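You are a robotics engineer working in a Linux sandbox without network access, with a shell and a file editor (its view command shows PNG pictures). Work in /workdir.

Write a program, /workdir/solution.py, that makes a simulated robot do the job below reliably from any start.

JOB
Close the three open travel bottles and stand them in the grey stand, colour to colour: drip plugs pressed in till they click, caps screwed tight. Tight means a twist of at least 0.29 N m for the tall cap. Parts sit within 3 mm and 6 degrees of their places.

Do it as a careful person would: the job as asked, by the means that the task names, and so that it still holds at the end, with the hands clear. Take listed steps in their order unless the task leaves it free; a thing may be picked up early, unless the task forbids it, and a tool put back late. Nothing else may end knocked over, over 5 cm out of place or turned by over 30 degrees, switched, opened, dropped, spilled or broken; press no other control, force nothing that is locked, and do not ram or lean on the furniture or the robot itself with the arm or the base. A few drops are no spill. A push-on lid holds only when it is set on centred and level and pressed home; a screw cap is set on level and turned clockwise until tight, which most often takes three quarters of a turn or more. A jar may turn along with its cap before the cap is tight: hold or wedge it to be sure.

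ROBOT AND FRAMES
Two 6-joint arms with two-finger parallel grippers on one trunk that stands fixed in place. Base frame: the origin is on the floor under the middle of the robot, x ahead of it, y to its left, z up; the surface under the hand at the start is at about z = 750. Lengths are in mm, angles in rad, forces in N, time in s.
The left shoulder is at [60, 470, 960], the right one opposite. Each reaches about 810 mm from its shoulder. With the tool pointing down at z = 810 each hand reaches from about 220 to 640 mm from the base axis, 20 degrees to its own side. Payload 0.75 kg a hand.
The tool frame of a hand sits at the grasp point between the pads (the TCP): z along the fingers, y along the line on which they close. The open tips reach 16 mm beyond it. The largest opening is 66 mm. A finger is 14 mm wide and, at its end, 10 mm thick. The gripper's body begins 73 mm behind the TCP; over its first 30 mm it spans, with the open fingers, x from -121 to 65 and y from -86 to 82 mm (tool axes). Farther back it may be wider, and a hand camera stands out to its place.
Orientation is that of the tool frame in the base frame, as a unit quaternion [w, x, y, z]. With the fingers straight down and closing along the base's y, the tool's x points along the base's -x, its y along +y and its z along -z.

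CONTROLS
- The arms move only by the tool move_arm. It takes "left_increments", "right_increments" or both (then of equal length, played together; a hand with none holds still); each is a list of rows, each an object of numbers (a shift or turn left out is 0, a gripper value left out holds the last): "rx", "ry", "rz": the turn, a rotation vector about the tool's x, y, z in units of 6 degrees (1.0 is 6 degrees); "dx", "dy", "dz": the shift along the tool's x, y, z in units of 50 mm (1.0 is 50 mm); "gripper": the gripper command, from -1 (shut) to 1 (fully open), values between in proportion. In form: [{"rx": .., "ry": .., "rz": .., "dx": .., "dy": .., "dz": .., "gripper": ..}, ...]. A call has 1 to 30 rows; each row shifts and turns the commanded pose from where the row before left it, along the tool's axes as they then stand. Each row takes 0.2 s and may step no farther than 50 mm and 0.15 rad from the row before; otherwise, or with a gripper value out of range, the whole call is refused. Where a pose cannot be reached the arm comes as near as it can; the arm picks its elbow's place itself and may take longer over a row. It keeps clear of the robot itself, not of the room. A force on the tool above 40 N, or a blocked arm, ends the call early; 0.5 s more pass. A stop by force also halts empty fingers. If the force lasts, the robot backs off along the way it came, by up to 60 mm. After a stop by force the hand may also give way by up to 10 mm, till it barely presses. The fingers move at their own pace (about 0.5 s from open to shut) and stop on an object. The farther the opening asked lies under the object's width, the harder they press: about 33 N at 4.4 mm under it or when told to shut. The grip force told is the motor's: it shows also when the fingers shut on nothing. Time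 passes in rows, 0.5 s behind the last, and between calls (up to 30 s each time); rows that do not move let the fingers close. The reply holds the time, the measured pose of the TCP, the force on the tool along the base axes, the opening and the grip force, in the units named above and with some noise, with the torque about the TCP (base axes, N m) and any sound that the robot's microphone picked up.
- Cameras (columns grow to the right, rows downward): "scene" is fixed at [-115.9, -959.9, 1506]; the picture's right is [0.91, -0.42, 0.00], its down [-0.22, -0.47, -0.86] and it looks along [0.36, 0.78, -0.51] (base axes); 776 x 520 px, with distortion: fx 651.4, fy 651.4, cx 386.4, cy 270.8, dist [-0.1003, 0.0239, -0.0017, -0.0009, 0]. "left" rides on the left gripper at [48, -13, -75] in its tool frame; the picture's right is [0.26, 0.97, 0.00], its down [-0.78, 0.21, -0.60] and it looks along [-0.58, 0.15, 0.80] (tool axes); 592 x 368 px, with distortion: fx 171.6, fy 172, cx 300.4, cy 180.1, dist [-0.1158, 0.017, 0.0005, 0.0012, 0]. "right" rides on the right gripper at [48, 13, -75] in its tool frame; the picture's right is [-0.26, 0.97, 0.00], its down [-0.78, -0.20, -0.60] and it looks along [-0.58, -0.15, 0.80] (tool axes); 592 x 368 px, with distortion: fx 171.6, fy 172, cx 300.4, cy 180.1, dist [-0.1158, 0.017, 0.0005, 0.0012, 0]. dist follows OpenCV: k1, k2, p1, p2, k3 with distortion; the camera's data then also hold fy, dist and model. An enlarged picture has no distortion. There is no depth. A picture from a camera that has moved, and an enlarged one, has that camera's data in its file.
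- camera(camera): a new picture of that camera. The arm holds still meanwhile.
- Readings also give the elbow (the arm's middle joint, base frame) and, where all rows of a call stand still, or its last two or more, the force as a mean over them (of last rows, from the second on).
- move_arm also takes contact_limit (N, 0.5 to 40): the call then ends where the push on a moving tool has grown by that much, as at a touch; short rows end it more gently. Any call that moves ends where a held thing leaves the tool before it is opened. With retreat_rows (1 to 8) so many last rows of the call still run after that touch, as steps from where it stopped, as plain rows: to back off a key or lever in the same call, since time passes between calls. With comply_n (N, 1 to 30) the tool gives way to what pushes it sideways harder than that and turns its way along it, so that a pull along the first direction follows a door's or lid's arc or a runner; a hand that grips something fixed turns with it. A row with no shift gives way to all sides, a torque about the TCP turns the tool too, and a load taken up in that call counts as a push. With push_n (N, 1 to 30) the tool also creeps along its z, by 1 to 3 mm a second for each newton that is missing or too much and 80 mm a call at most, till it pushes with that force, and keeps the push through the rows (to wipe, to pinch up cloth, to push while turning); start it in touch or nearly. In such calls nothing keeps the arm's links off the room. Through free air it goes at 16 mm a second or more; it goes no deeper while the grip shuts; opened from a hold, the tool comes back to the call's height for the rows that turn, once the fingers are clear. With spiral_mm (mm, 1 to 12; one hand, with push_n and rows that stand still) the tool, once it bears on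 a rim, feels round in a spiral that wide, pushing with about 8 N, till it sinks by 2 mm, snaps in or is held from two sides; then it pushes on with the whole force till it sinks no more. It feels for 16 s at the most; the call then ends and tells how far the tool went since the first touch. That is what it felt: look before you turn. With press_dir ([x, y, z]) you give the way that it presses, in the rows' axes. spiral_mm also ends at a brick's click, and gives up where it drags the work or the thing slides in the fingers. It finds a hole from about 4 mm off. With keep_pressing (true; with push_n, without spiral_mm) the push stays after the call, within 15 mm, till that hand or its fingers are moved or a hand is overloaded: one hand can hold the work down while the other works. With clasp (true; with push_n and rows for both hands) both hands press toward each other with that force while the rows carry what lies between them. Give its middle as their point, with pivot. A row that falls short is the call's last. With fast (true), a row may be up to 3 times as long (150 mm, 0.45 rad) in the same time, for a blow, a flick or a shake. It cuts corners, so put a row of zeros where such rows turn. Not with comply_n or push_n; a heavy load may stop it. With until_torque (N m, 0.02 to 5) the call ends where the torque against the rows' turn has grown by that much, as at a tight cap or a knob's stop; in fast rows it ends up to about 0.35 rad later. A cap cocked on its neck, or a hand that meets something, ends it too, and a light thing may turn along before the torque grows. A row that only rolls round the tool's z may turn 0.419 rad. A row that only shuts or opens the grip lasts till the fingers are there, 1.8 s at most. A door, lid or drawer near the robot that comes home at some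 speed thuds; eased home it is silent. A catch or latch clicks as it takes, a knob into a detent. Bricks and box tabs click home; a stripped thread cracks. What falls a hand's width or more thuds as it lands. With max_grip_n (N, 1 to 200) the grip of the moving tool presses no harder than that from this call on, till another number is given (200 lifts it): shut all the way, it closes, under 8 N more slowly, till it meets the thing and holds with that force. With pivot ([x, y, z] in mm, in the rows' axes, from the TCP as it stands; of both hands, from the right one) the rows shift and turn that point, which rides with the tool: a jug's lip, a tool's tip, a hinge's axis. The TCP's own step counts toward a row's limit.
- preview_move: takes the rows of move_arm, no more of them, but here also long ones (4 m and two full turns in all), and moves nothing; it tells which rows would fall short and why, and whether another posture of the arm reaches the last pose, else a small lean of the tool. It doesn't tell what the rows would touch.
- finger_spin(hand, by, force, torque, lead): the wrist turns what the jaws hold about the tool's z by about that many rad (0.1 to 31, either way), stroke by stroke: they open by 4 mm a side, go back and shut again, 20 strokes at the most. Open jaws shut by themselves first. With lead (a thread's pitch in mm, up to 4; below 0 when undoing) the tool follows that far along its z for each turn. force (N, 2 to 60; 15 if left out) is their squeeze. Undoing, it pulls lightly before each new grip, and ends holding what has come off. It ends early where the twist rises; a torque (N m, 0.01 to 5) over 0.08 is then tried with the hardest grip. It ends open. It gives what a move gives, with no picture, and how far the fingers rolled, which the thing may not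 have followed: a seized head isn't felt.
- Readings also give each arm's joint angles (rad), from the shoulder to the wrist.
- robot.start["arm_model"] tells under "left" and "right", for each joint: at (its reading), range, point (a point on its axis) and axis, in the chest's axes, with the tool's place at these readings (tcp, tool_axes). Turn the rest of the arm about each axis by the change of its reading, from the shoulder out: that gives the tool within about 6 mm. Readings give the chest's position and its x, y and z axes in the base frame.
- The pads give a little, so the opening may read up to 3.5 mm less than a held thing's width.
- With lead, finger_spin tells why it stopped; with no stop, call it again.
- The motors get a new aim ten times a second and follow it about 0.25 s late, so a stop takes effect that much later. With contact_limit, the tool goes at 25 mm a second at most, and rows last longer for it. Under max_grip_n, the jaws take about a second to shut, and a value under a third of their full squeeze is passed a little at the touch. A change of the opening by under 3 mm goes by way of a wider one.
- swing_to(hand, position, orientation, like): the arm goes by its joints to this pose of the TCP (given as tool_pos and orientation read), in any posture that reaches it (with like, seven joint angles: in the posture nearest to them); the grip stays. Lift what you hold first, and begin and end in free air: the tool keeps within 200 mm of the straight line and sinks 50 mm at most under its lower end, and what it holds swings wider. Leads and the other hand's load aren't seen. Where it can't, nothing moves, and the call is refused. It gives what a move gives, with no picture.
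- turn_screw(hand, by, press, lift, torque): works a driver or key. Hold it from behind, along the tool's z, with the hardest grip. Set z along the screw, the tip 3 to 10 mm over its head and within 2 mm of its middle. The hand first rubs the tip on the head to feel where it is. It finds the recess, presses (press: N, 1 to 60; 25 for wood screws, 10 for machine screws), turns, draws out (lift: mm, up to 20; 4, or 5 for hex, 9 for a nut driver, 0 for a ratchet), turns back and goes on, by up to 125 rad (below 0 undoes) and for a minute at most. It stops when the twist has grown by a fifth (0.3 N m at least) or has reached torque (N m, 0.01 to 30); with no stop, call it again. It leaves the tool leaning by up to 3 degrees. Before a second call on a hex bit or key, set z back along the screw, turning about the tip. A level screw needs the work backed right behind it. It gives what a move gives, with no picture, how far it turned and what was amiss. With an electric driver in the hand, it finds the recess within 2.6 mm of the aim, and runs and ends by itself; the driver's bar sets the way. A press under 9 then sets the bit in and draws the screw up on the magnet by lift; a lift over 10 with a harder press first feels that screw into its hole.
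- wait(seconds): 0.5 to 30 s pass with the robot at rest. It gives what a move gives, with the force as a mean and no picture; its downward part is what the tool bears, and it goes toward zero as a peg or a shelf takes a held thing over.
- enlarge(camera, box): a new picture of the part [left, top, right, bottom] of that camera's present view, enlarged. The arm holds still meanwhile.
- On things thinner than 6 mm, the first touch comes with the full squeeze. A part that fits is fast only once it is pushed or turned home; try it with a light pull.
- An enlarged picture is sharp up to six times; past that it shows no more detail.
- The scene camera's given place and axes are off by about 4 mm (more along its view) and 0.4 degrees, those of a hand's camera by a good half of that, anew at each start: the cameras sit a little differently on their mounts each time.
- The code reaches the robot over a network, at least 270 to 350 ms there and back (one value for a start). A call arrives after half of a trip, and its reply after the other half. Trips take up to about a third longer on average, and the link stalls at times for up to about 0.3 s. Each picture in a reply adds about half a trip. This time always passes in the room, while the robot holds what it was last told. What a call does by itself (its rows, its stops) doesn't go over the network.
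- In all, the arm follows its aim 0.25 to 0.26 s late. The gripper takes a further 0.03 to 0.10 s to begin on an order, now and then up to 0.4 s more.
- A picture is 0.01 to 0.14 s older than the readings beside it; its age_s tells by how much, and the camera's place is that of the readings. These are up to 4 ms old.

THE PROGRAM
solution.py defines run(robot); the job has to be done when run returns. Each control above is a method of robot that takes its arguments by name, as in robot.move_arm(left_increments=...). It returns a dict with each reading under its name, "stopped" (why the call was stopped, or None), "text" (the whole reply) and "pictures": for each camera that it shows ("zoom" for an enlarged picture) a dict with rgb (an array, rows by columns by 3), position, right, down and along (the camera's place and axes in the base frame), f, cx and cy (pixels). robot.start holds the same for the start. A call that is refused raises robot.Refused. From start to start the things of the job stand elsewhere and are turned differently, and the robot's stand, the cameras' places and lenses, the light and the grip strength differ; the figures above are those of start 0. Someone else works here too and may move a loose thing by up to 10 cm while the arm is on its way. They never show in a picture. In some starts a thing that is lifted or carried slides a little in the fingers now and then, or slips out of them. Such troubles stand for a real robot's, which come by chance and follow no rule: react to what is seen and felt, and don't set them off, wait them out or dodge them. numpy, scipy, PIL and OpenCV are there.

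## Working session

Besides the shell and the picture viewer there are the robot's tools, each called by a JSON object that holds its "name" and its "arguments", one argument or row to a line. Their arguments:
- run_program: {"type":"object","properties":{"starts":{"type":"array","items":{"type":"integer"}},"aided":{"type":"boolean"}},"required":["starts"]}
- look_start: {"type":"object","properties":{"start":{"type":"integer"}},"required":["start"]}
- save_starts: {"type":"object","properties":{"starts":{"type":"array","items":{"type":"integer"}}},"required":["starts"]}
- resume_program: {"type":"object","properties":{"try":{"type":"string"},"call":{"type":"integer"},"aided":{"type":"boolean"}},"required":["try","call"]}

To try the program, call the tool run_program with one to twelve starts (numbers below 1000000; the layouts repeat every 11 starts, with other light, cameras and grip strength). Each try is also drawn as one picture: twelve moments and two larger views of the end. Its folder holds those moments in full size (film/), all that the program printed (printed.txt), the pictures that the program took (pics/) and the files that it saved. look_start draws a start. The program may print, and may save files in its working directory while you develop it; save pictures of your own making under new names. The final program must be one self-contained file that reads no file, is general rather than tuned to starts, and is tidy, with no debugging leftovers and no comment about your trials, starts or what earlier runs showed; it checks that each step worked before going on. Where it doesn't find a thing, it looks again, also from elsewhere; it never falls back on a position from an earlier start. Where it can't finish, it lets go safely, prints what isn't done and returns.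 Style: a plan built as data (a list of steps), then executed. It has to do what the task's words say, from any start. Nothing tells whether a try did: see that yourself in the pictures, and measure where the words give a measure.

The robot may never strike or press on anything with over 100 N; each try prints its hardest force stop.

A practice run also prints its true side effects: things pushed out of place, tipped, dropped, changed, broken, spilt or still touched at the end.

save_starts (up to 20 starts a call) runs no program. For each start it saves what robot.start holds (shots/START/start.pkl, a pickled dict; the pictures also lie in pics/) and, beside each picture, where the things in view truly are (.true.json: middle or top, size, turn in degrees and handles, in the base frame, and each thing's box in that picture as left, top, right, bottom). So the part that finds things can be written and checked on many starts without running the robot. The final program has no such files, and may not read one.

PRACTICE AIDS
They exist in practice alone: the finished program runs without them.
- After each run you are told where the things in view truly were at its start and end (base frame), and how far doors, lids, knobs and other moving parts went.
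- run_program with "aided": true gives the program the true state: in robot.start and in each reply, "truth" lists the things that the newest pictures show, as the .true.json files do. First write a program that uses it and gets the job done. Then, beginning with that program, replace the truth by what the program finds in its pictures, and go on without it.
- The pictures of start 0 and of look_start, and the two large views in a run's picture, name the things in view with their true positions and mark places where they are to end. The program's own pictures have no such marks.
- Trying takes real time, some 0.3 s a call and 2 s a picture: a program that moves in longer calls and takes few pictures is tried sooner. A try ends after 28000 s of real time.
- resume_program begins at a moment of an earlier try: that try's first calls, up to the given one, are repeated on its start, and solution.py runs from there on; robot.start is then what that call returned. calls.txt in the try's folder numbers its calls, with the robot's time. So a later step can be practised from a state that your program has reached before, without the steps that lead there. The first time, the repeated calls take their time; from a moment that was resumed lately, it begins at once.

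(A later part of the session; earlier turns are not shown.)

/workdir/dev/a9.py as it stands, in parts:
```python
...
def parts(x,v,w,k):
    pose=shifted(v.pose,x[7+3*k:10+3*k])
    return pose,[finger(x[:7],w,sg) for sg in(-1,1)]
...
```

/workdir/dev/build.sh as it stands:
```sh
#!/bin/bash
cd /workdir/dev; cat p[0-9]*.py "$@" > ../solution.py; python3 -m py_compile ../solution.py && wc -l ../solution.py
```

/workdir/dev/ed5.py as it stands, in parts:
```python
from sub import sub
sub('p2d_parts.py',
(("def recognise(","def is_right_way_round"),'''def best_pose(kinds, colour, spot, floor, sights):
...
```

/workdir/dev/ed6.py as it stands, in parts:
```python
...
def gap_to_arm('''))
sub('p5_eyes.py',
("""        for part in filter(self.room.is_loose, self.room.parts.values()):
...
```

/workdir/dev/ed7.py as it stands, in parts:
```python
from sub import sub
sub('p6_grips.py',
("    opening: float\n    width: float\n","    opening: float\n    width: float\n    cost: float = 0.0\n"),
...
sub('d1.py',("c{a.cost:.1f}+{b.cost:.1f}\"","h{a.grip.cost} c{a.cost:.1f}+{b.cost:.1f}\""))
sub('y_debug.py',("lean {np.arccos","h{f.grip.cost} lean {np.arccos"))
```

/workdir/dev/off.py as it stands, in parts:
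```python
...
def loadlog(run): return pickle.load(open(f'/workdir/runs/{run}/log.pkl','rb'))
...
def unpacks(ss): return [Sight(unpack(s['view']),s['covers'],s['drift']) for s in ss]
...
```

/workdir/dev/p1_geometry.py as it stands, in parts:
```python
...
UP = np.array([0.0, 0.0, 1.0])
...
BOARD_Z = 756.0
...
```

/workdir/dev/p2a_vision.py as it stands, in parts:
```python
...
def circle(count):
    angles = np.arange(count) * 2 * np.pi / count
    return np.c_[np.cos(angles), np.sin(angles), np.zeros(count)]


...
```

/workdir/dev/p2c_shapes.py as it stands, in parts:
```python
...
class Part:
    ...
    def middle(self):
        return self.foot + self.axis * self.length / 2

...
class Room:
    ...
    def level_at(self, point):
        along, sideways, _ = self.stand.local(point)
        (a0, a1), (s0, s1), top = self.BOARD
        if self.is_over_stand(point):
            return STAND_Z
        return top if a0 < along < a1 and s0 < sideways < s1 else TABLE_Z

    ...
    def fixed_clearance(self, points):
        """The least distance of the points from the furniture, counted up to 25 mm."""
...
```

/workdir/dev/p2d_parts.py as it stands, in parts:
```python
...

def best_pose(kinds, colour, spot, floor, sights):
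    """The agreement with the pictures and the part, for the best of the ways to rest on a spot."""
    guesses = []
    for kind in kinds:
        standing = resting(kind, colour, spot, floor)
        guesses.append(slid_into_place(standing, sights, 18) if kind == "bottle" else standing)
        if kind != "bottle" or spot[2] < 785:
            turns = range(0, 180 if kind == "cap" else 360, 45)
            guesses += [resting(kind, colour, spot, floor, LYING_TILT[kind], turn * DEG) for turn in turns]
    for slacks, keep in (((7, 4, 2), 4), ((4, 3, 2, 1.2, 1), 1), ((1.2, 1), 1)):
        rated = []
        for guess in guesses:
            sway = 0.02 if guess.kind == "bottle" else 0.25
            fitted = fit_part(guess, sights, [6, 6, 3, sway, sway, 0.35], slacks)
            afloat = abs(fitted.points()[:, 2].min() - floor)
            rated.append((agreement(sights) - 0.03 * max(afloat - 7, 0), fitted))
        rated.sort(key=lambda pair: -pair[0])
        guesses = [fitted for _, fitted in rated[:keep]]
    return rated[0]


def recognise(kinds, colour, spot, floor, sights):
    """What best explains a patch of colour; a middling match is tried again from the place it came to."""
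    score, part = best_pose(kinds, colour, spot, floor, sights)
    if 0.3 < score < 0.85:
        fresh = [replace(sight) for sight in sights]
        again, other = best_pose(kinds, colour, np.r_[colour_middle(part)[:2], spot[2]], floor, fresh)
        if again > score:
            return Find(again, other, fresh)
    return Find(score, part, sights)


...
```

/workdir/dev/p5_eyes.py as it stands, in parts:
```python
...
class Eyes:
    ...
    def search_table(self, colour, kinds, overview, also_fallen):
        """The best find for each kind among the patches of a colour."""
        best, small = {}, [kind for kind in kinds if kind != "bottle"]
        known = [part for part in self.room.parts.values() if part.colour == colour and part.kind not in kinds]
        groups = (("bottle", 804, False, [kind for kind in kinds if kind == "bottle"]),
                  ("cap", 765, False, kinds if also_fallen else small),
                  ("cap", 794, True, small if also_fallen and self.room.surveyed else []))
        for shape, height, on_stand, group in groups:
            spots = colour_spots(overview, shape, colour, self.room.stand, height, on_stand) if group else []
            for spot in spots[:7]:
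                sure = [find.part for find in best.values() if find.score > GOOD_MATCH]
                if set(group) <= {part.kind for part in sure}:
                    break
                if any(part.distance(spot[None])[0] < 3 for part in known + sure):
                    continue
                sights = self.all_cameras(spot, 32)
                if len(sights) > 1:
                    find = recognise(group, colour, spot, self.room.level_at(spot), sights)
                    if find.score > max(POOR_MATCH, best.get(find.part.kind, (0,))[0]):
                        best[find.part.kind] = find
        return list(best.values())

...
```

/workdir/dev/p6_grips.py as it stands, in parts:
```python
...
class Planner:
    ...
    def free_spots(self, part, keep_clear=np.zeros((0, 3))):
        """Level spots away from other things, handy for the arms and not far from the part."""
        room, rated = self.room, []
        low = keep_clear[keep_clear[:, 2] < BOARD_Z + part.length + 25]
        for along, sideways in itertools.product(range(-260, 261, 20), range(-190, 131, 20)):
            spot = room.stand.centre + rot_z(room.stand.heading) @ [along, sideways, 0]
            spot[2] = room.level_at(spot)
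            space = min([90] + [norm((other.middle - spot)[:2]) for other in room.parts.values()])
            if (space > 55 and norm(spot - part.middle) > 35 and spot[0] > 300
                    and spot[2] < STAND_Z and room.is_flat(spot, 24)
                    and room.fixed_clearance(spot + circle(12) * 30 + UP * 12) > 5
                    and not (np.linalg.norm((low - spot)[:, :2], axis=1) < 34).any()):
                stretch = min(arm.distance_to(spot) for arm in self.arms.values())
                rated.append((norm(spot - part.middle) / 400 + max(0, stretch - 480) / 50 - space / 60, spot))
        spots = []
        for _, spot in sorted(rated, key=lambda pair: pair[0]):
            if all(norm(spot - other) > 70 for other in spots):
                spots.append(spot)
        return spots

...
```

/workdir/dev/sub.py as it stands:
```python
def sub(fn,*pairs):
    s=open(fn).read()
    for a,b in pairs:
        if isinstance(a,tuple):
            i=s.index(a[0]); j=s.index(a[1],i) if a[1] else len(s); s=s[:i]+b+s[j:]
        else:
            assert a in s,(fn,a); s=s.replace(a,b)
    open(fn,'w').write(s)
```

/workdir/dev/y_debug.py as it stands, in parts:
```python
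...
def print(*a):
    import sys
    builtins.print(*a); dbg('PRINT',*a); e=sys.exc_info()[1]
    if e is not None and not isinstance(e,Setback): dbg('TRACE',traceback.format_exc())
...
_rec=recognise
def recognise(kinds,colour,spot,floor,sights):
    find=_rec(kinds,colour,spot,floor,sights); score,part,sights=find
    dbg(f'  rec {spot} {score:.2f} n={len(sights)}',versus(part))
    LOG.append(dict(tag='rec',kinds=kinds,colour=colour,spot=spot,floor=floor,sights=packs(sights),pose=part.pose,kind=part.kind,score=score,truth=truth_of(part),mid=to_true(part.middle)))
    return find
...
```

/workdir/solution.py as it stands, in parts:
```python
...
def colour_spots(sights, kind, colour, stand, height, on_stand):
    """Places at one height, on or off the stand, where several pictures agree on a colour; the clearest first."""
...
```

```bash
cd /workdir; awk '/TROUBLE/{f=1} f' runs/024_start88/debug.txt | grep -v " go \|swing" | cut -c1-200 | head -70; echo ...; awk '/TROUBLE/{f=1} f' runs/024_start88/debug.txt | grep -v " go \|swing" | cut -c1-200 | tail -32
```

```text
[726 1189] TROUBLE taking out green
[726 1189] PLAN aside the green bottle right g0 h0.0 lean 0 hd 60 c 0.0+0.0 to [ 338.1 -148.3  756. ] g0 sweep 0 []
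[733 1215]   fit r 0.80 d [ 1.  -1.3  0.2] the green bottle at [348.9 -71.3 808.2] tilt 0.2 az -19 | err [-1.8  1.1  0.2] tilt 0 yaw 108
[735 1219]   fit r 0.85 d [ 0.1 -0.   0.1] the green bottle at [349.  -71.3 808.3] tilt 0.2 az -16 | err [-1.6  1.   0.3] tilt 0 yaw 108
[738 1224]     shut r 33.5 30.4
[740 1226]   load 0.96/1 dfoot [ 0.7 -0.3  0.2] dtilt 0.5 w 33.7 the green bottle at [348.6 -73.1 856.7] tilt 0.1 az -13 | err [-2.   1.3  0.7] tilt 0 yaw 107
[742 1229]   load 0.95/1 dfoot [ 0.2 -0.1  0.1] dtilt 0.1 w 33.7 the green bottle at [ 338.2 -146.9  851.1] tilt 0.7 az 92 | err [-1.9  1.3  0.1] tilt 1 yaw 93
[749 1242]   fit r 0.74 d [-0.4  0.1  0.1] the green bottle at [ 338.7 -148.2  812.2] tilt 0.0 az -73 | err [-1.3  1.1  0.2] tilt 0 yaw 92
[756 1252] SEARCH [('bottle', 'green')]
[764 1257]   rec [ 662.5 -218.9  804. ] 0.12 n=3 the green bottle at [ 660.5 -215.2  798.8] tilt 0.2 az 166 | err [320.9 -63.3 -13.2] tilt 0 yaw 92
[767 1257]   rec [ 342.  -153.3  804. ] 0.50 n=3 the green bottle at [ 337.8 -148.3  812.9] tilt 1.3 az -26 | err [-2.2  1.   0.9] tilt 0 yaw 92
[770 1257]   rec [663.7 -74.9 804. ] 0.13 n=3 the green bottle at [666.7 -77.  797.1] tilt 0.7 az -138 | err [326.1  74.9 -14.9] tilt 0 yaw 92
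[773 1257]   rec [ 365.7 -186.5  804. ] 0.24 n=3 the green bottle at [ 361.  -198.7  802.2] tilt 0.6 az 108 | err [ 21.3 -49.3  -9.8] tilt 0 yaw 92
[784 1276]   rec [ 662.5 -215.9  804. ] 0.10 n=3 the green bottle at [ 663.4 -210.8  795.9] tilt 0.2 az -136 | err [323.8 -58.9 -16.1] tilt 0 yaw 92
[787 1276]   rec [ 339.  -156.3  804. ] 0.44 n=3 the green bottle at [ 338.1 -146.5  807.9] tilt 1.8 az 41 | err [-2.   2.8 -4.1] tilt 0 yaw 92
[790 1276]   rec [ 353.9 -171.4  804. ] 0.46 n=3 the green bottle at [ 338.2 -146.8  807.8] tilt 1.5 az 56 | err [-1.9  2.5 -4.2] tilt 0 yaw 92
[793 1276]   rec [ 345.1 -144.3  765. ] 0.47 n=3 the green bottle at [ 338.1 -146.9  808.4] tilt 1.5 az 50 | err [-2.   2.3 -3.6] tilt 0 yaw 92
[796 1276]   rec [ 336.4 -108.2  765. ] 0.31 n=3 the green bottle at [ 342.8 -119.9  799.5] tilt 1.1 az 145 | err [  2.6  29.4 -12.5] tilt 0 yaw 92
[807 1306]   rec [ 662.5 -221.9  804. ] 0.18 n=3 the green bottle at [ 657.5 -217.3  801.1] tilt 0.2 az -84 | err [318.  -65.4 -10.9] tilt 0 yaw 92
[809 1306]   rec [ 368.8 -174.5  804. ] 0.21 n=2 the green bottle at [ 366.5 -157.1  800.3] tilt 0.4 az -101 | err [ 26.6  -7.6 -11.7] tilt 0 yaw 92
[820 1322]   rec [ 662.4 -230.9  804. ] 0.13 n=3 the green bottle at [ 659.9 -215.7  795.2] tilt 0.3 az 132 | err [320.3 -63.8 -16.8] tilt 0 yaw 92
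[823 1322]   rec [ 342.1 -147.3  765. ] 0.39 n=3 the green bottle at [ 337.7 -147.5  809.1] tilt 1.0 az 115 | err [-2.3  1.8 -2.9] tilt 0 yaw 92
[834 1340]   rec [ 662.5 -218.9  804. ] 0.17 n=3 the green bottle at [ 665.3 -213.2  795.7] tilt 0.5 az -171 | err [325.8 -61.3 -16.3] tilt 0 yaw 92
[837 1340]   rec [ 342.  -153.3  804. ] 0.50 n=3 the green bottle at [ 337.8 -148.1  813.2] tilt 1.3 az -19 | err [-2.2  1.2  1.2] tilt 0 yaw 92
[840 1340]   rec [663.6 -77.9 804. ] 0.15 n=3 the green bottle at [666.6 -76.8 797. ] tilt 0.6 az -176 | err [326.   75.1 -15. ] tilt 0 yaw 92
[843 1340]   rec [ 362.8 -177.5  765. ] 0.50 n=3 the green bottle at [ 337.8 -148.   813.5] tilt 1.2 az -23 | err [-2.2  1.2  1.5] tilt 0 yaw 92
[846 1340]   rec [ 342.1 -147.3  765. ] 0.47 n=3 the green bottle at [ 338.  -148.2  813.1] tilt 0.9 az -37 | err [-2.1  1.1  1.1] tilt 0 yaw 92
[849 1340]    found NOT ('bottle', 'green')
[849 1340] PRINT Setback while trying to see that the closed bottles are still in their holes: the green bottle is not in sight
[858 1380] SEARCH [('bottle', 'green')]
[866 1388]   rec [ 662.5 -215.9  804. ] 0.10 n=3 the green bottle at [ 663.6 -211.1  795.6] tilt 0.2 az -179 | err [324.1 -59.1 -16.4] tilt 0 yaw 92
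[869 1388]   rec [ 339.  -156.3  804. ] 0.54 n=3 the green bottle at [ 338.  -147.2  808.6] tilt 1.3 az 36 | err [-2.   2.1 -3.4] tilt 0 yaw 92
[872 1388]   rec [ 353.9 -171.4  804. ] 0.55 n=3 the green bottle at [ 337.9 -147.4  808.8] tilt 1.6 az 36 | err [-2.2  1.9 -3.2] tilt 0 yaw 92
[882 1405]   rec [ 368.9 -171.5  804. ] 0.21 n=2 the green bottle at [ 365.6 -157.7  801.1] tilt 0.4 az -41 | err [ 25.7  -8.2 -10.9] tilt 0 yaw 92
[885 1405]   rec [ 662.5 -221.9  804. ] 0.13 n=3 the green bottle at [ 671.  -220.2  795.6] tilt 0.0 az 43 | err [331.6 -68.2 -16.4] tilt 0 yaw 92
[887 1405]   rec [ 368.9 -171.5  765. ] 0.22 n=2 the green bottle at [ 365.2 -157.8  801.4] tilt 0.4 az -19 | err [ 25.2  -8.3 -10.6] tilt 0 yaw 92
[898 1424]   rec [ 662.4 -230.9  804. ] 0.05 n=3 the green bottle at [ 663.3 -228.9  796.8] tilt 0.6 az -76 | err [323.9 -77.  -15.2] tilt 0 yaw 92
[901 1424]   rec [ 339.  -150.3  765. ] 0.38 n=3 the green bottle at [ 337.3 -147.1  807.3] tilt 1.0 az 113 | err [-2.7  2.1 -4.7] tilt 0 yaw 92
[913 1443]   rec [ 662.5 -218.9  804. ] 0.12 n=3 the green bottle at [ 660.5 -215.1  798.6] tilt 0.3 az 90 | err [320.9 -63.2 -13.4] tilt 0 yaw 92
[916 1443]   rec [ 342.  -153.3  804. ] 0.49 n=3 the green bottle at [ 337.6 -148.1  813.7] tilt 1.1 az -24 | err [-2.5  1.2  1.7] tilt 0 yaw 92
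[919 1443]   rec [663.7 -74.9 804. ] 0.17 n=3 the green bottle at [666.7 -77.1 796.7] tilt 0.5 az -158 | err [326.   74.8 -15.3] tilt 0 yaw 92
[922 1443]   rec [ 362.8 -177.5  765. ] 0.52 n=3 the green bottle at [ 337.8 -148.5  812.7] tilt 1.2 az -39 | err [-2.3  0.8  0.7] tilt 0 yaw 92
[925 1443]   rec [ 342.1 -147.3  765. ] 0.48 n=3 the green bottle at [ 337.7 -148.3  813.3] tilt 0.9 az -24 | err [-2.3  0.9  1.3] tilt 0 yaw 92
[936 1471]   rec [ 662.5 -215.9  804. ] 0.11 n=3 the green bottle at [ 663.3 -210.8  795.6] tilt 0.2 az 112 | err [323.7 -58.9 -16.4] tilt 0 yaw 92
[939 1471]   rec [ 339.  -156.3  804. ] 0.45 n=3 the green bottle at [ 338.2 -146.9  808.3] tilt 1.5 az 47 | err [-1.8  2.3 -3.7] tilt 0 yaw 92
[942 1471]   rec [ 353.9 -171.4  804. ] 0.39 n=3 the green bottle at [ 339.  -157.3  805.5] tilt 1.7 az -98 | err [-0.9 -8.1 -6.5] tilt 0 yaw 92
[945 1471]   rec [ 345.1 -144.3  765. ] 0.41 n=3 the green bottle at [ 339.  -157.6  805.1] tilt 1.6 az -89 | err [-1.  -8.3 -6.9] tilt 0 yaw 92
[948 1471]   rec [ 336.4 -108.2  765. ] 0.26 n=3 the green bottle at [ 342.4 -120.3  799.6] tilt 1.4 az 101 | err [  2.1  29.  -12.4] tilt 0 yaw 92
[951 1471]    found NOT ('bottle', 'green')
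[951 1471] PRINT Setback while trying to see that the closed bottles are still in their holes: the green bottle is not in sight
[960 1510] SEARCH [('bottle', 'green')]
[968 1517]   rec [ 662.5 -221.9  804. ] 0.12 n=3 the green bottle at [ 670.9 -220.1  795.6] tilt 0.2 az 160 | err [331.5 -68.2 -16.4] tilt 0 yaw 92
[970 1517]   rec [ 368.9 -171.5  804. ] 0.22 n=2 the green bottle at [ 365.5 -157.6  801.2] tilt 0.4 az -24 | err [ 25.5  -8.1 -10.8] tilt 0 yaw 92
[982 1534]   rec [ 662.4 -227.9  804. ] 0.11 n=3 the green bottle at [ 660.9 -226.8  794.4] tilt 1.0 az -92 | err [321.4 -75.  -17.6] tilt 0 yaw 92
[985 1534]   rec [ 339.  -150.3  765. ] 0.39 n=3 the green bottle at [ 337.4 -147.1  807.9] tilt 1.0 az 115 | err [-2.7  2.2 -4.1] tilt 0 yaw 92
[996 1552]   rec [ 662.5 -218.9  804. ] 0.12 n=3 the green bottle at [ 665.4 -213.1  795.5] tilt 0.5 az -180 | err [325.9 -61.2 -16.5] tilt 0 yaw 92
[999 1552]   rec [ 342.  -153.3  804. ] 0.29 n=3 the green bottle at [ 338.9 -151.3  810. ] tilt 0.7 az -25 | err [-1.1 -2.  -2. ] tilt 0 yaw 92
[1002 1552]   rec [663.6 -77.9 804. ] 0.15 n=3 the green bottle at [666.8 -77.  797.2] tilt 0.8 az -130 | err [326.2  74.9 -14.8] tilt 0 yaw 92
[1005 1552]   rec [ 362.8 -177.5  765. ] 0.29 n=3 the green bottle at [ 342.1 -157.   804.1] tilt 1.3 az -36 | err [ 2.1 -7.7 -7.9] tilt 0 yaw 92
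[1008 1552]   rec [ 342.1 -147.3  765. ] 0.49 n=3 the green bottle at [ 337.8 -148.   813.8] tilt 0.9 az -11 | err [-2.3  1.3  1.8] tilt 0 yaw 92
[1019 1578]   rec [ 662.5 -215.9  804. ] 0.09 n=3 the green bottle at [ 663.4 -210.9  795.8] tilt 0.2 az 179 | err [323.8 -59.  -16.2] tilt 0 yaw 92
[1022 1578]   rec [ 339.  -156.3  804. ] 0.53 n=3 the green bottle at [ 338.2 -147.7  809.3] tilt 1.0 az 56 | err [-1.9  1.5 -2.7] tilt 0 yaw 92
[1025 1578]   rec [ 353.9 -171.4  804. ] 0.41 n=3 the green bottle at [ 338.1 -146.4  806.7] tilt 1.1 az 87 | err [-2.   2.8 -5.3] tilt 0 yaw 92
[1028 1578]   rec [ 345.1 -144.3  765. ] 0.48 n=3 the green bottle at [ 338.  -147.2  808.6] tilt 1.1 az 62 | err [-2.1  2.1 -3.4] tilt 0 yaw 92
[1031 1578]   rec [ 336.4 -108.2  765. ] 0.26 n=3 the green bottle at [ 343.1 -121.8  802.1] tilt 0.4 az -8 | err [ 2.8 27.5 -9.9] tilt 0 yaw 92
[1042 1607]   rec [ 662.5 -221.9  804. ] 0.15 n=3 the green bottle at [ 670.3 -219.8  796.8] tilt 0.2 az 33 | err [330.8 -67.8 -15.2] tilt 0 yaw 92
[1044 1607]   rec [ 368.8 -174.5  804. ] 0.21 n=2 the green bottle at [ 365.8 -157.1  801.2] tilt 0.6 az -63 | err [ 25.8  -7.6 -10.8] tilt 0 yaw 92
[1046 1607]   rec [ 368.9 -171.5  765. ] 0.23 n=2 the green bottle at [ 366.  -157.6  800.5] tilt 0.3 az -37 | err [ 26.   -8.1 -11.5] tilt 0 yaw 92
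[1049 1607]    found NOT ('bottle', 'green')
[1049 1607] PRINT Setback while trying to see that the closed bottles are still in their holes: the green bottle is not in sight
...
[1540 2233] PRINT Setback while trying to see that the closed bottles are still in their holes: the green bottle is not in sight
[1549 2263] SEARCH [('bottle', 'green')]
[1557 2268]   rec [ 662.5 -218.9  804. ] 0.13 n=3 the green bottle at [ 660.3 -215.2  798.6] tilt 0.2 az 158 | err [320.8 -63.3 -13.4] tilt 0 yaw 92
[1560 2268]   rec [ 342.  -153.3  804. ] 0.53 n=3 the green bottle at [ 338.  -148.4  811.9] tilt 1.2 az -33 | err [-2.1  0.8 -0.1] tilt 0 yaw 92
[1563 2268]   rec [663.6 -77.9 804. ] 0.13 n=3 the green bottle at [666.6 -77.1 796.1] tilt 0.5 az -153 | err [326.   74.8 -15.9] tilt 0 yaw 92
[1574 2284]   rec [ 662.5 -215.9  804. ] 0.09 n=3 the green bottle at [ 663.6 -210.9  796. ] tilt 0.2 az -138 | err [324. -59. -16.] tilt 0 yaw 92
[1577 2284]   rec [ 339.  -156.3  804. ] 0.58 n=3 the green bottle at [ 338.2 -148.3  812.3] tilt 0.7 az 0 | err [-1.9  0.9  0.3] tilt 0 yaw 92
[1580 2284]   rec [ 353.9 -171.4  804. ] 0.56 n=3 the green bottle at [ 338.2 -148.2  812.5] tilt 0.3 az 3 | err [-1.8  1.1  0.5] tilt 0 yaw 92
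[1583 2284]   rec [ 345.1 -144.3  765. ] 0.60 n=3 the green bottle at [ 338.2 -148.3  812.1] tilt 0.8 az -5 | err [-1.9  0.9  0.1] tilt 0 yaw 92
[1591 2305]   rec [ 662.5 -221.9  804. ] 0.12 n=3 the green bottle at [ 670.5 -219.9  795.7] tilt 0.1 az 49 | err [331.  -68.  -16.3] tilt 0 yaw 92
[1593 2305]   rec [ 368.8 -174.5  804. ] 0.22 n=2 the green bottle at [ 365.8 -157.1  800.7] tilt 0.3 az -119 | err [ 25.8  -7.6 -11.3] tilt 0 yaw 92
[1595 2305]   rec [ 368.8 -174.5  765. ] 0.25 n=2 the green bottle at [ 365.7 -157.2  800.8] tilt 0.7 az -32 | err [ 25.8  -7.8 -11.2] tilt 0 yaw 92
[1598 2305]    found the green bottle at [ 338.2 -148.3  812.1] tilt 0.8 az -5 | err [-1.9  0.9  0.1] tilt 0 yaw 92
[1601 2305] PLAN toward_seat the green bottle right g0 h0.0 lean 1 hd 175 c 0.0+0.0 to [348.7 -68.3 762. ] g0 sweep 0 []
[1605 2332]   fit r 0.71 d [0.3 0.5 0.1] the green bottle at [ 338.4 -147.8  812.2] tilt 0.3 az -47 | err [-1.6  1.4  0.2] tilt 0 yaw 92
[1607 2336]   fit r 0.80 d [ 0.  -0.4  0.1] the green bottle at [ 338.5 -148.2  812.3] tilt 0.1 az 4 | err [-1.6  1.1  0.3] tilt 0 yaw 92
[1610 2341]     shut r 33.6 30.3
[1612 2343]   load 0.97/1 dfoot [ 0.5 -0.1  0.1] dtilt 0.3 w 33.6 the green bottle at [ 336.5 -149.3  858.4] tilt 0.7 az 9 | err [-1.5  1.   0.4] tilt 0 yaw 92
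[1614 2346]   load 0.91/1 dfoot [-0.1  0.  -0. ] dtilt 0.1 w 33.6 the green bottle at [347.9 -67.1 856.7] tilt 0.5 az 145 | err [-1.9  1.2  0.7] tilt 1 yaw 123
[1615 2346]   seat [348.6 -70.6 762. ] stand [349.1 -10.6] 89.5
[1630 2370]    line_up -> rise 23.5 F [ 0.9 -0.4  1.2] off [-0.2  0.9]
[1633 2374]    sink -> rise 15.9 F [-1.5 -2.4 11.3] off [0.4 0.5]
[1638 2380]   load 0.91/1 dfoot [-0.1  0.  -0. ] dtilt 0.1 w 33.6 the green bottle at [349.7 -67.1 858.3] tilt 0.3 az -115 | err [-1.8  3.4  0.3] tilt 0 yaw 122
[1639 2380]   seat [349.  -70.6 762. ] stand [349.3 -10.6] 89.7
[1654 2403]    line_up -> rise 22.1 F [-0.1 -0.9  1. ] off [ 0.3 -1.1]
[1657 2407]    sink -> rise 16.0 F [-2.6 -1.6  9.4] off [0.1 0.5]
[1661 2412]   load 0.92/1 dfoot [0.  0.1 0. ] dtilt 0.1 w 33.7 the green bottle at [349.  -65.5 860.8] tilt 0.6 az -101 | err [-2.1  3.1  0.8] tilt 1 yaw 122
[1662 2412]   seat [349.1 -70.9 762. ] stand [349.3 -10.9] 89.8
[1667 2420]    line_up -> rise 22.0 F [-0.1 -0.8  1. ] off [0.2 0.2]
[1673 2428]    sink -> rise 0.1 F [-0.3 -1.9  7.2] off [0.6 0.6]
[1677 2434]   fit r 0.77 d [0.5 0.6 0.4] the green bottle at [350.  -69.9 808.5] tilt 0.2 az -34 | err [-2.1  3.9  0.5] tilt 0 yaw 122
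[1680 2443] PRINT All three bottles are closed and stand in their holes.
```

```bash
cd /workdir; for s in 89 90; do awk '/TROUBLE/{f=1} f' runs/024_start$s/debug.txt | grep -v " go \|swing" | cut -c1-200 | grep "TROUBLE\|PLAN\|SEARCH\|rec \|found\|PRINT"; done; cat dev/f1.py
```

```text
[742 1185] TROUBLE taking out green
[742 1185] PLAN aside the green bottle right g0 h0.0 lean 0 hd -173 c 0.0+0.0 to [ 406.8 -377.5  750. ] g0 sweep 0 []
[772 1245] SEARCH [('bottle', 'green')]
[780 1250]   rec [ 405.8 -376.5  804. ] 0.65 n=3 the green bottle at [ 406.8 -377.9  796.6] tilt 0.3 az -39 | err [-1.   0.6  0.6] tilt 0 yaw -76
[782 1250]   rec [451.8 277.6 804. ] 0.09 n=2 the green bottle at [440.6 276.2 796.4] tilt 1.0 az 164 | err [ 34.7 654.6   0.4] tilt 0 yaw -76
[785 1250]   rec [ 711.4 -264.6  804. ] 0.14 n=3 the green bottle at [ 715.5 -271.1  798.4] tilt 0.6 az 165 | err [308.  106.5   2.4] tilt 0 yaw -76
[793 1263]   rec [ 420.8 -379.5  804. ] 0.52 n=3 the green bottle at [ 406.6 -377.3  794.1] tilt 0.7 az 17 | err [-1.2  1.2 -1.9] tilt 0 yaw -76
[796 1263]   rec [ 429.7 -352.4  804. ] 0.13 n=3 the green bottle at [ 431.3 -344.3  797. ] tilt 1.5 az 127 | err [23.6 34.2  1. ] tilt 0 yaw -76
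[799 1263]   rec [ 711.4 -261.6  804. ] 0.10 n=3 the green bottle at [ 713.9 -262.6  796.8] tilt 0.5 az -121 | err [306.5 115.    0.8] tilt 0 yaw -76
[802 1263]   rec [ 423.7 -364.5  765. ] 0.51 n=3 the green bottle at [ 406.4 -376.9  793.9] tilt 0.7 az 30 | err [-1.3  1.6 -2.1] tilt 0 yaw -76
[812 1286]   rec [ 402.8 -376.5  804. ] 0.65 n=2 the green bottle at [ 406.7 -377.6  796.6] tilt 0.4 az -50 | err [-1.   0.9  0.6] tilt 0 yaw -76
[814 1286]   rec [421.8 292.5 804. ] 0.15 n=2 the green bottle at [436.7 294.2 796. ] tilt 0.6 az 118 | err [ 31.  672.7   0. ] tilt 0 yaw -76
[816 1286]   rec [451.8 292.6 804. ] 0.14 n=2 the green bottle at [436.8 294.1 796. ] tilt 0.3 az 130 | err [ 31.  672.5  -0. ] tilt 0 yaw -76
[819 1286]   rec [ 711.4 -264.6  804. ] 0.25 n=3 the green bottle at [ 718.9 -274.1  797.3] tilt 0.1 az -77 | err [311.4 103.4   1.3] tilt 0 yaw -76
[819 1286]    found the green bottle at [ 406.8 -377.9  796. ] tilt 0.0 az 18 | err [-1.   0.6  0. ] tilt 0 yaw -76
[822 1286] PLAN toward_seat the green bottle right g0 h0.0 lean 0 hd 15 c 0.0+0.0 to [ 396.2 -177.5  762. ] g0 sweep 0 []
[866 1371] PRINT All three bottles are closed and stand in their holes.
[736 1165] TROUBLE taking out pink
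[736 1165] PLAN aside the pink bottle right g0 h0.0 lean 0 hd 75 c 0.0+0.0 to [ 431.1 -251.3  756. ] g0 sweep 0 []
[768 1232] SEARCH [('bottle', 'pink')]
[776 1237]   rec [ 437.1 -261.3  804. ] 0.59 n=3 the pink bottle at [ 431.2 -251.7  811.4] tilt 0.6 az -48 | err [-0.9  0.6 -0.6] tilt 0 yaw 167
[779 1237]   rec [ 443.  -297.3  804. ] 0.16 n=3 the pink bottle at [ 434.2 -302.5  796.5] tilt 1.4 az -175 | err [  2.2 -50.2 -15.5] tilt 0 yaw 167
[787 1248]   rec [ 422.  -297.3  804. ] 0.28 n=3 the pink bottle at [ 435.  -293.6  793.4] tilt 1.2 az -176 | err [  3.  -41.3 -18.6] tilt 0 yaw 167
[790 1248]   rec [ 427.9 -330.3  765. ] 0.21 n=3 the pink bottle at [ 425.6 -327.4  767.6] tilt 90.4 az -0 | err [ -6.3 -75.2 -44.4] tilt 0 yaw 167
[800 1264]   rec [ 437.1 -261.3  804. ] 0.56 n=2 the pink bottle at [ 430.2 -251.   812.4] tilt 0.5 az -60 | err [-2.   1.2  0.4] tilt 0 yaw 167
[802 1264]   rec [ 443.1 -276.3  765. ] 0.58 n=2 the pink bottle at [ 430.4 -251.4  811.8] tilt 0.6 az -68 | err [-1.7  0.9 -0.2] tilt 0 yaw 167
[802 1264]    found the pink bottle at [ 431.2 -251.7  811.4] tilt 0.6 az -48 | err [-0.9  0.6 -0.6] tilt 0 yaw 167
[805 1264] PLAN toward_seat the pink bottle right g0 h0.0 lean 1 hd 132 c 0.0+0.0 to [401.6 -71.2 762. ] g0 sweep 0 []
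[850 1353] PRINT All three bottles are closed and stand in their holes.
from off import *
run=sys.argv[1]; calls=[int(c) for c in sys.argv[2:]]
L=loadlog(run); ims=[]
for e in L:
    if e['tag'] in('fit','load') and e['sight']['view']['call'] in calls:
        s=unpacks([e['sight']])[0]; v=s.view
        im=draw(v,Part(*e['prior']),col=(255,0,0))
        if e['seen']: draw(v,Part(*e['seen']),im)
        for h in s.covers:
            cv2.polylines(im,[np.int32(h[1]).reshape(-1,1,2)],True,(0,255,255),1)
        cv2.putText(im,f"{v.d['call']} {e['share']:.2f}",(5,20),0,0.7,(255,255,255),2)
        ims.append(fitsize(im))
sheet(ims,2)
```

```bash
cd /workdir/dev; python3 - <<'E'
from sub import sub
sub('p2d_parts.py',
 ('def best_pose(kinds, colour, spot, floor, sights):','def best_pose(kinds, colour, spot, floor, sights, closed):'),
 ('[6, 6, 3, sway, sway, 0.35], slacks)','[6, 6, 3, sway, sway, 0.35], slacks, closed=closed)'),
 ('def recognise(kinds, colour, spot, floor, sights):','def recognise(kinds, colour, spot, floor, sights, closed):'),
 ('best_pose(kinds, colour, spot, floor, sights)\n','best_pose(kinds, colour, spot, floor, sights, closed)\n'),
 ('spot[2]], floor, fresh)','spot[2]], floor, fresh, closed)'))
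sub('p5_eyes.py',
 ('self.room.level_at(spot), sights)','self.room.level_at(spot), sights, colour in self.room.plugged)'))
sub('p6_grips.py',
 ('''        low = keep_clear[keep_clear[:, 2] < BOARD_Z + part.length + 25]
''','''        low = keep_clear[keep_clear[:, 2] < BOARD_Z + part.length + 25]
        patch = np.r_[circle(12) * 30, circle(6) * 12] + UP * 12
'''),
 ('room.fixed_clearance(spot + circle(12) * 30 + UP * 12) > 5','room.fixed_clearance(spot + patch) > 5'))
sub('y_debug.py',('def recognise(kinds,colour,spot,floor,sights):\n    find=_rec(kinds,colour,spot,floor,sights)','def recognise(kinds,colour,spot,floor,sights,closed):\n    find=_rec(kinds,colour,spot,floor,sights,closed)'))
E
./build.sh; awk 'length>118 {print FILENAME":"FNR": "length}' p*.py; cat off.py | head -40
cat > r9.py <<'E'
from off import *
for run in sys.argv[1:]:
    L=loadlog(run); recs=[e for e in L if e['tag']=='rec' and e['kinds']==['bottle']][-40:]
    for e in [e for e in recs if e['sights'][0]['view']['call']>700][:12]:
        f=recognise(e['kinds'],e['colour'],e['spot'],e['floor'],unpacks(e['sights']),True)
        print(run,e['spot'].round(),f"{e['score']:.2f} -> {f.score:.2f}",f.part.middle.round(),[round(s.share,2) for s in f.sights])
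E
python3 r9.py 024_start88 024_start89 024_start90 2>&1 | tail -40
```

```text
2629 ../solution.py
p5_eyes.py:181: 120
import glob,pickle,json,time,sys
for _f in sorted(glob.glob('/workdir/dev/p[0-9]*.py')): exec(compile(open(_f).read(),_f,'exec'))
from PIL import Image
np.set_printoptions(suppress=True,precision=2,linewidth=200)
def mkview(d):
    T=d['told']; pic=dict(rgb=d['rgb'],f=d['focal'][0],fy=d['focal'][1],cx=d['middle'][0],cy=d['middle'][1],dist=d['dist'],position=T[:3,3],right=T[:3,0],down=T[:3,1],along=T[:3,2])
    v=View(pic); v.pose=d['pose']; v.tool=d['tool']; v.raw=d['rgb']; v.d=d; return v
def loadlog(run): return pickle.load(open(f'/workdir/runs/{run}/log.pkl','rb'))
def sheet(ims,cols,scale=1.0,out='/workdir/pics/a.png'):
    w=max(i.shape[1] for i in ims);h=max(i.shape[0] for i in ims); rows=(len(ims)+cols-1)//cols
    W=np.zeros((h*rows,w*cols,3),np.uint8)
    for k,i in enumerate(ims): W[h*(k//cols):h*(k//cols)+i.shape[0],w*(k%cols):w*(k%cols)+i.shape[1]]=i
    if scale!=1: W=cv2.resize(W,None,fx=scale,fy=scale,interpolation=cv2.INTER_AREA)
    Image.fromarray(W).save(out)
def dots(im,px,col=(255,255,0),r=1):
    for p in np.reshape(px,(-1,2)):
        if np.isfinite(p).all() and abs(p).max()<5000: cv2.circle(im,(int(p[0]*8),int(p[1]*8)),int(r*8),col,-1,cv2.LINE_AA,3)
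def bright(im,g=0.55): return (255*(im/255.)**g).astype(np.uint8)
def unpack(d):
    d=dict(d); d['rgb']=cv2.imdecode(d['jpg'],1); return mkview(d)
def unpacks(ss): return [Sight(unpack(s['view']),s['covers'],s['drift']) for s in ss]
def draw(view,part,im=None,col=(255,255,0)):
    im=bright(view.raw,.75).copy() if im is None else im
    px=band_outline(view,part)[1] if part.kind=='bottle' else outline(view,[carry(part.pose,s) for s in solids_of(part.kind)])[1]
    if part.kind=='bottle': dots(im,view.project(carry(part.pose,circle(24)*MOUTH[1]+UP*MOUTH[0])),(255,0,0))
    dots(im,px,col); return im
def fitsize(im,w=592): return cv2.resize(im,(w,int(im.shape[0]*w/im.shape[1])),interpolation=cv2.INTER_AREA)
024_start88 [ 342. -147.  765.] 0.38 -> 0.56 [ 337. -147.  808.] [np.float64(0.0), np.float64(0.73), np.float64(0.44)]
024_start88 [ 662. -219.  804.] 0.12 -> 0.12 [ 660. -215.  799.] [np.float64(0.0), np.float64(0.21), np.float64(0.04)]
024_start88 [ 342. -153.  804.] 0.35 -> 0.79 [ 338. -148.  813.] [np.float64(0.96), np.float64(0.78), np.float64(0.83)]
024_start88 [664. -75. 804.] 0.14 -> 0.19 [667. -76. 797.] [np.float64(0.0), np.float64(0.23), np.float64(0.18)]
024_start88 [ 363. -177.  765.] 0.51 -> 0.78 [ 338. -148.  813.] [np.float64(0.94), np.float64(0.88), np.float64(0.85)]
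024_start88 [ 342. -147.  765.] 0.48 -> 0.78 [ 338. -148.  813.] [np.float64(0.96), np.float64(0.86), np.float64(0.81)]
024_start88 [ 663. -216.  804.] 0.11 -> 0.17 [ 663. -211.  796.] [np.float64(0.0), np.float64(0.25), np.float64(0.11)]
024_start88 [ 354. -171.  804.] 0.41 -> 0.80 [ 338. -148.  813.] [np.float64(0.97), np.float64(0.86), np.float64(0.78)]
024_start88 [ 339. -156.  804.] 0.40 -> 0.78 [ 338. -148.  813.] [np.float64(0.97), np.float64(0.81), np.float64(0.81)]
024_start88 [ 345. -144.  765.] 0.43 -> 0.53 [ 339. -155.  807.] [np.float64(0.78), np.float64(0.31), np.float64(0.26)]
024_start88 [ 336. -108.  765.] 0.30 -> 0.32 [ 344. -120.  801.] [np.float64(0.08), np.float64(0.54), np.float64(0.12)]
024_start88 [ 662. -222.  804.] 0.12 -> 0.12 [ 670. -220.  797.] [np.float64(0.11), np.float64(0.15), np.float64(0.06)]
024_start89 [ 406. -377.  804.] 0.65 -> 0.96 [ 407. -378.  797.] [np.float64(0.97), np.float64(0.76), np.float64(0.96)]
024_start89 [452. 278. 804.] 0.09 -> 0.06 [440. 276. 795.] [np.float64(0.0), np.float64(0.11)]
024_start89 [ 711. -265.  804.] 0.14 -> 0.17 [ 716. -271.  798.] [np.float64(0.0), np.float64(0.18), np.float64(0.17)]
024_start89 [ 421. -379.  804.] 0.52 -> 0.75 [ 407. -377.  794.] [np.float64(0.0), np.float64(0.61), np.float64(0.96)]
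024_start89 [ 430. -352.  804.] 0.13 -> 0.16 [ 431. -345.  797.] [np.float64(0.0), np.float64(0.07), np.float64(0.28)]
024_start89 [ 711. -262.  804.] 0.10 -> 0.17 [ 714. -263.  797.] [np.float64(0.0), np.float64(0.2), np.float64(0.17)]
024_start89 [ 424. -364.  765.] 0.51 -> 0.76 [ 406. -377.  794.] [np.float64(0.0), np.float64(0.64), np.float64(0.96)]
024_start89 [ 403. -377.  804.] 0.65 -> 0.94 [ 407. -378.  797.] [np.float64(0.96), np.float64(0.93)]
024_start89 [422. 293. 804.] 0.15 -> 0.19 [437. 294. 796.] [np.float64(0.24), np.float64(0.14)]
024_start89 [452. 293. 804.] 0.14 -> 0.15 [437. 294. 796.] [np.float64(0.19), np.float64(0.1)]
024_start89 [ 711. -265.  804.] 0.25 -> 0.28 [ 718. -274.  798.] [np.float64(0.4), np.float64(0.17), np.float64(0.12)]
024_start90 [ 437. -261.  804.] 0.59 -> 0.88 [ 431. -252.  811.] [np.float64(0.94), np.float64(0.81), np.float64(0.97)]
024_start90 [ 443. -297.  804.] 0.16 -> 0.23 [ 434. -303.  796.] [np.float64(0.14), np.float64(0.0), np.float64(0.35)]
024_start90 [ 422. -297.  804.] 0.28 -> 0.35 [ 432. -267.  802.] [np.float64(0.43), np.float64(0.15), np.float64(0.29)]
024_start90 [ 428. -330.  765.] 0.21 -> 0.21 [ 426. -327.  768.] [np.float64(0.16), np.float64(0.0), np.float64(0.28)]
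024_start90 [ 437. -261.  804.] 0.56 -> 0.86 [ 430. -251.  812.] [np.float64(0.96), np.float64(0.94)]
024_start90 [ 443. -276.  765.] 0.58 -> 0.88 [ 430. -251.  812.] [np.float64(0.97), np.float64(0.94)]
```

```bash
cd /workdir/dev; python3 - <<'E'
from sub import sub
sub('p5_eyes.py',
 ('''        best, small = {}, [kind for kind in kinds if kind != "bottle"]
        known = [part for part in self.room.parts.values() if part.colour == colour and part.kind not in kinds]
''','''        room, best, small = self.room, {}, [kind for kind in kinds if kind != "bottle"]
        known = [part for part in room.parts.values() if part.colour == colour and part.kind not in kinds]
'''),
 ('small if also_fallen and self.room.surveyed else []','small if also_fallen and room.surveyed else []'),
 ('colour_spots(overview, shape, colour, self.room.stand, height, on_stand)','colour_spots(overview, shape, colour, room.stand, height, on_stand)'),
 ('self.room.level_at(spot), sights, colour in self.room.plugged)','room.level_at(spot), sights, colour in room.plugged)'))
E
./build.sh; awk 'length>118 {print FILENAME":"FNR": "length}' p*.py; grep -n "open(\|pickle\|dbg\|truth" ../solution.py | grep -v "\.open(\|def open"; mkdir -p old/v25; cp p*.py ../solution.py old/v25/
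```

```text
2629 ../solution.py
```

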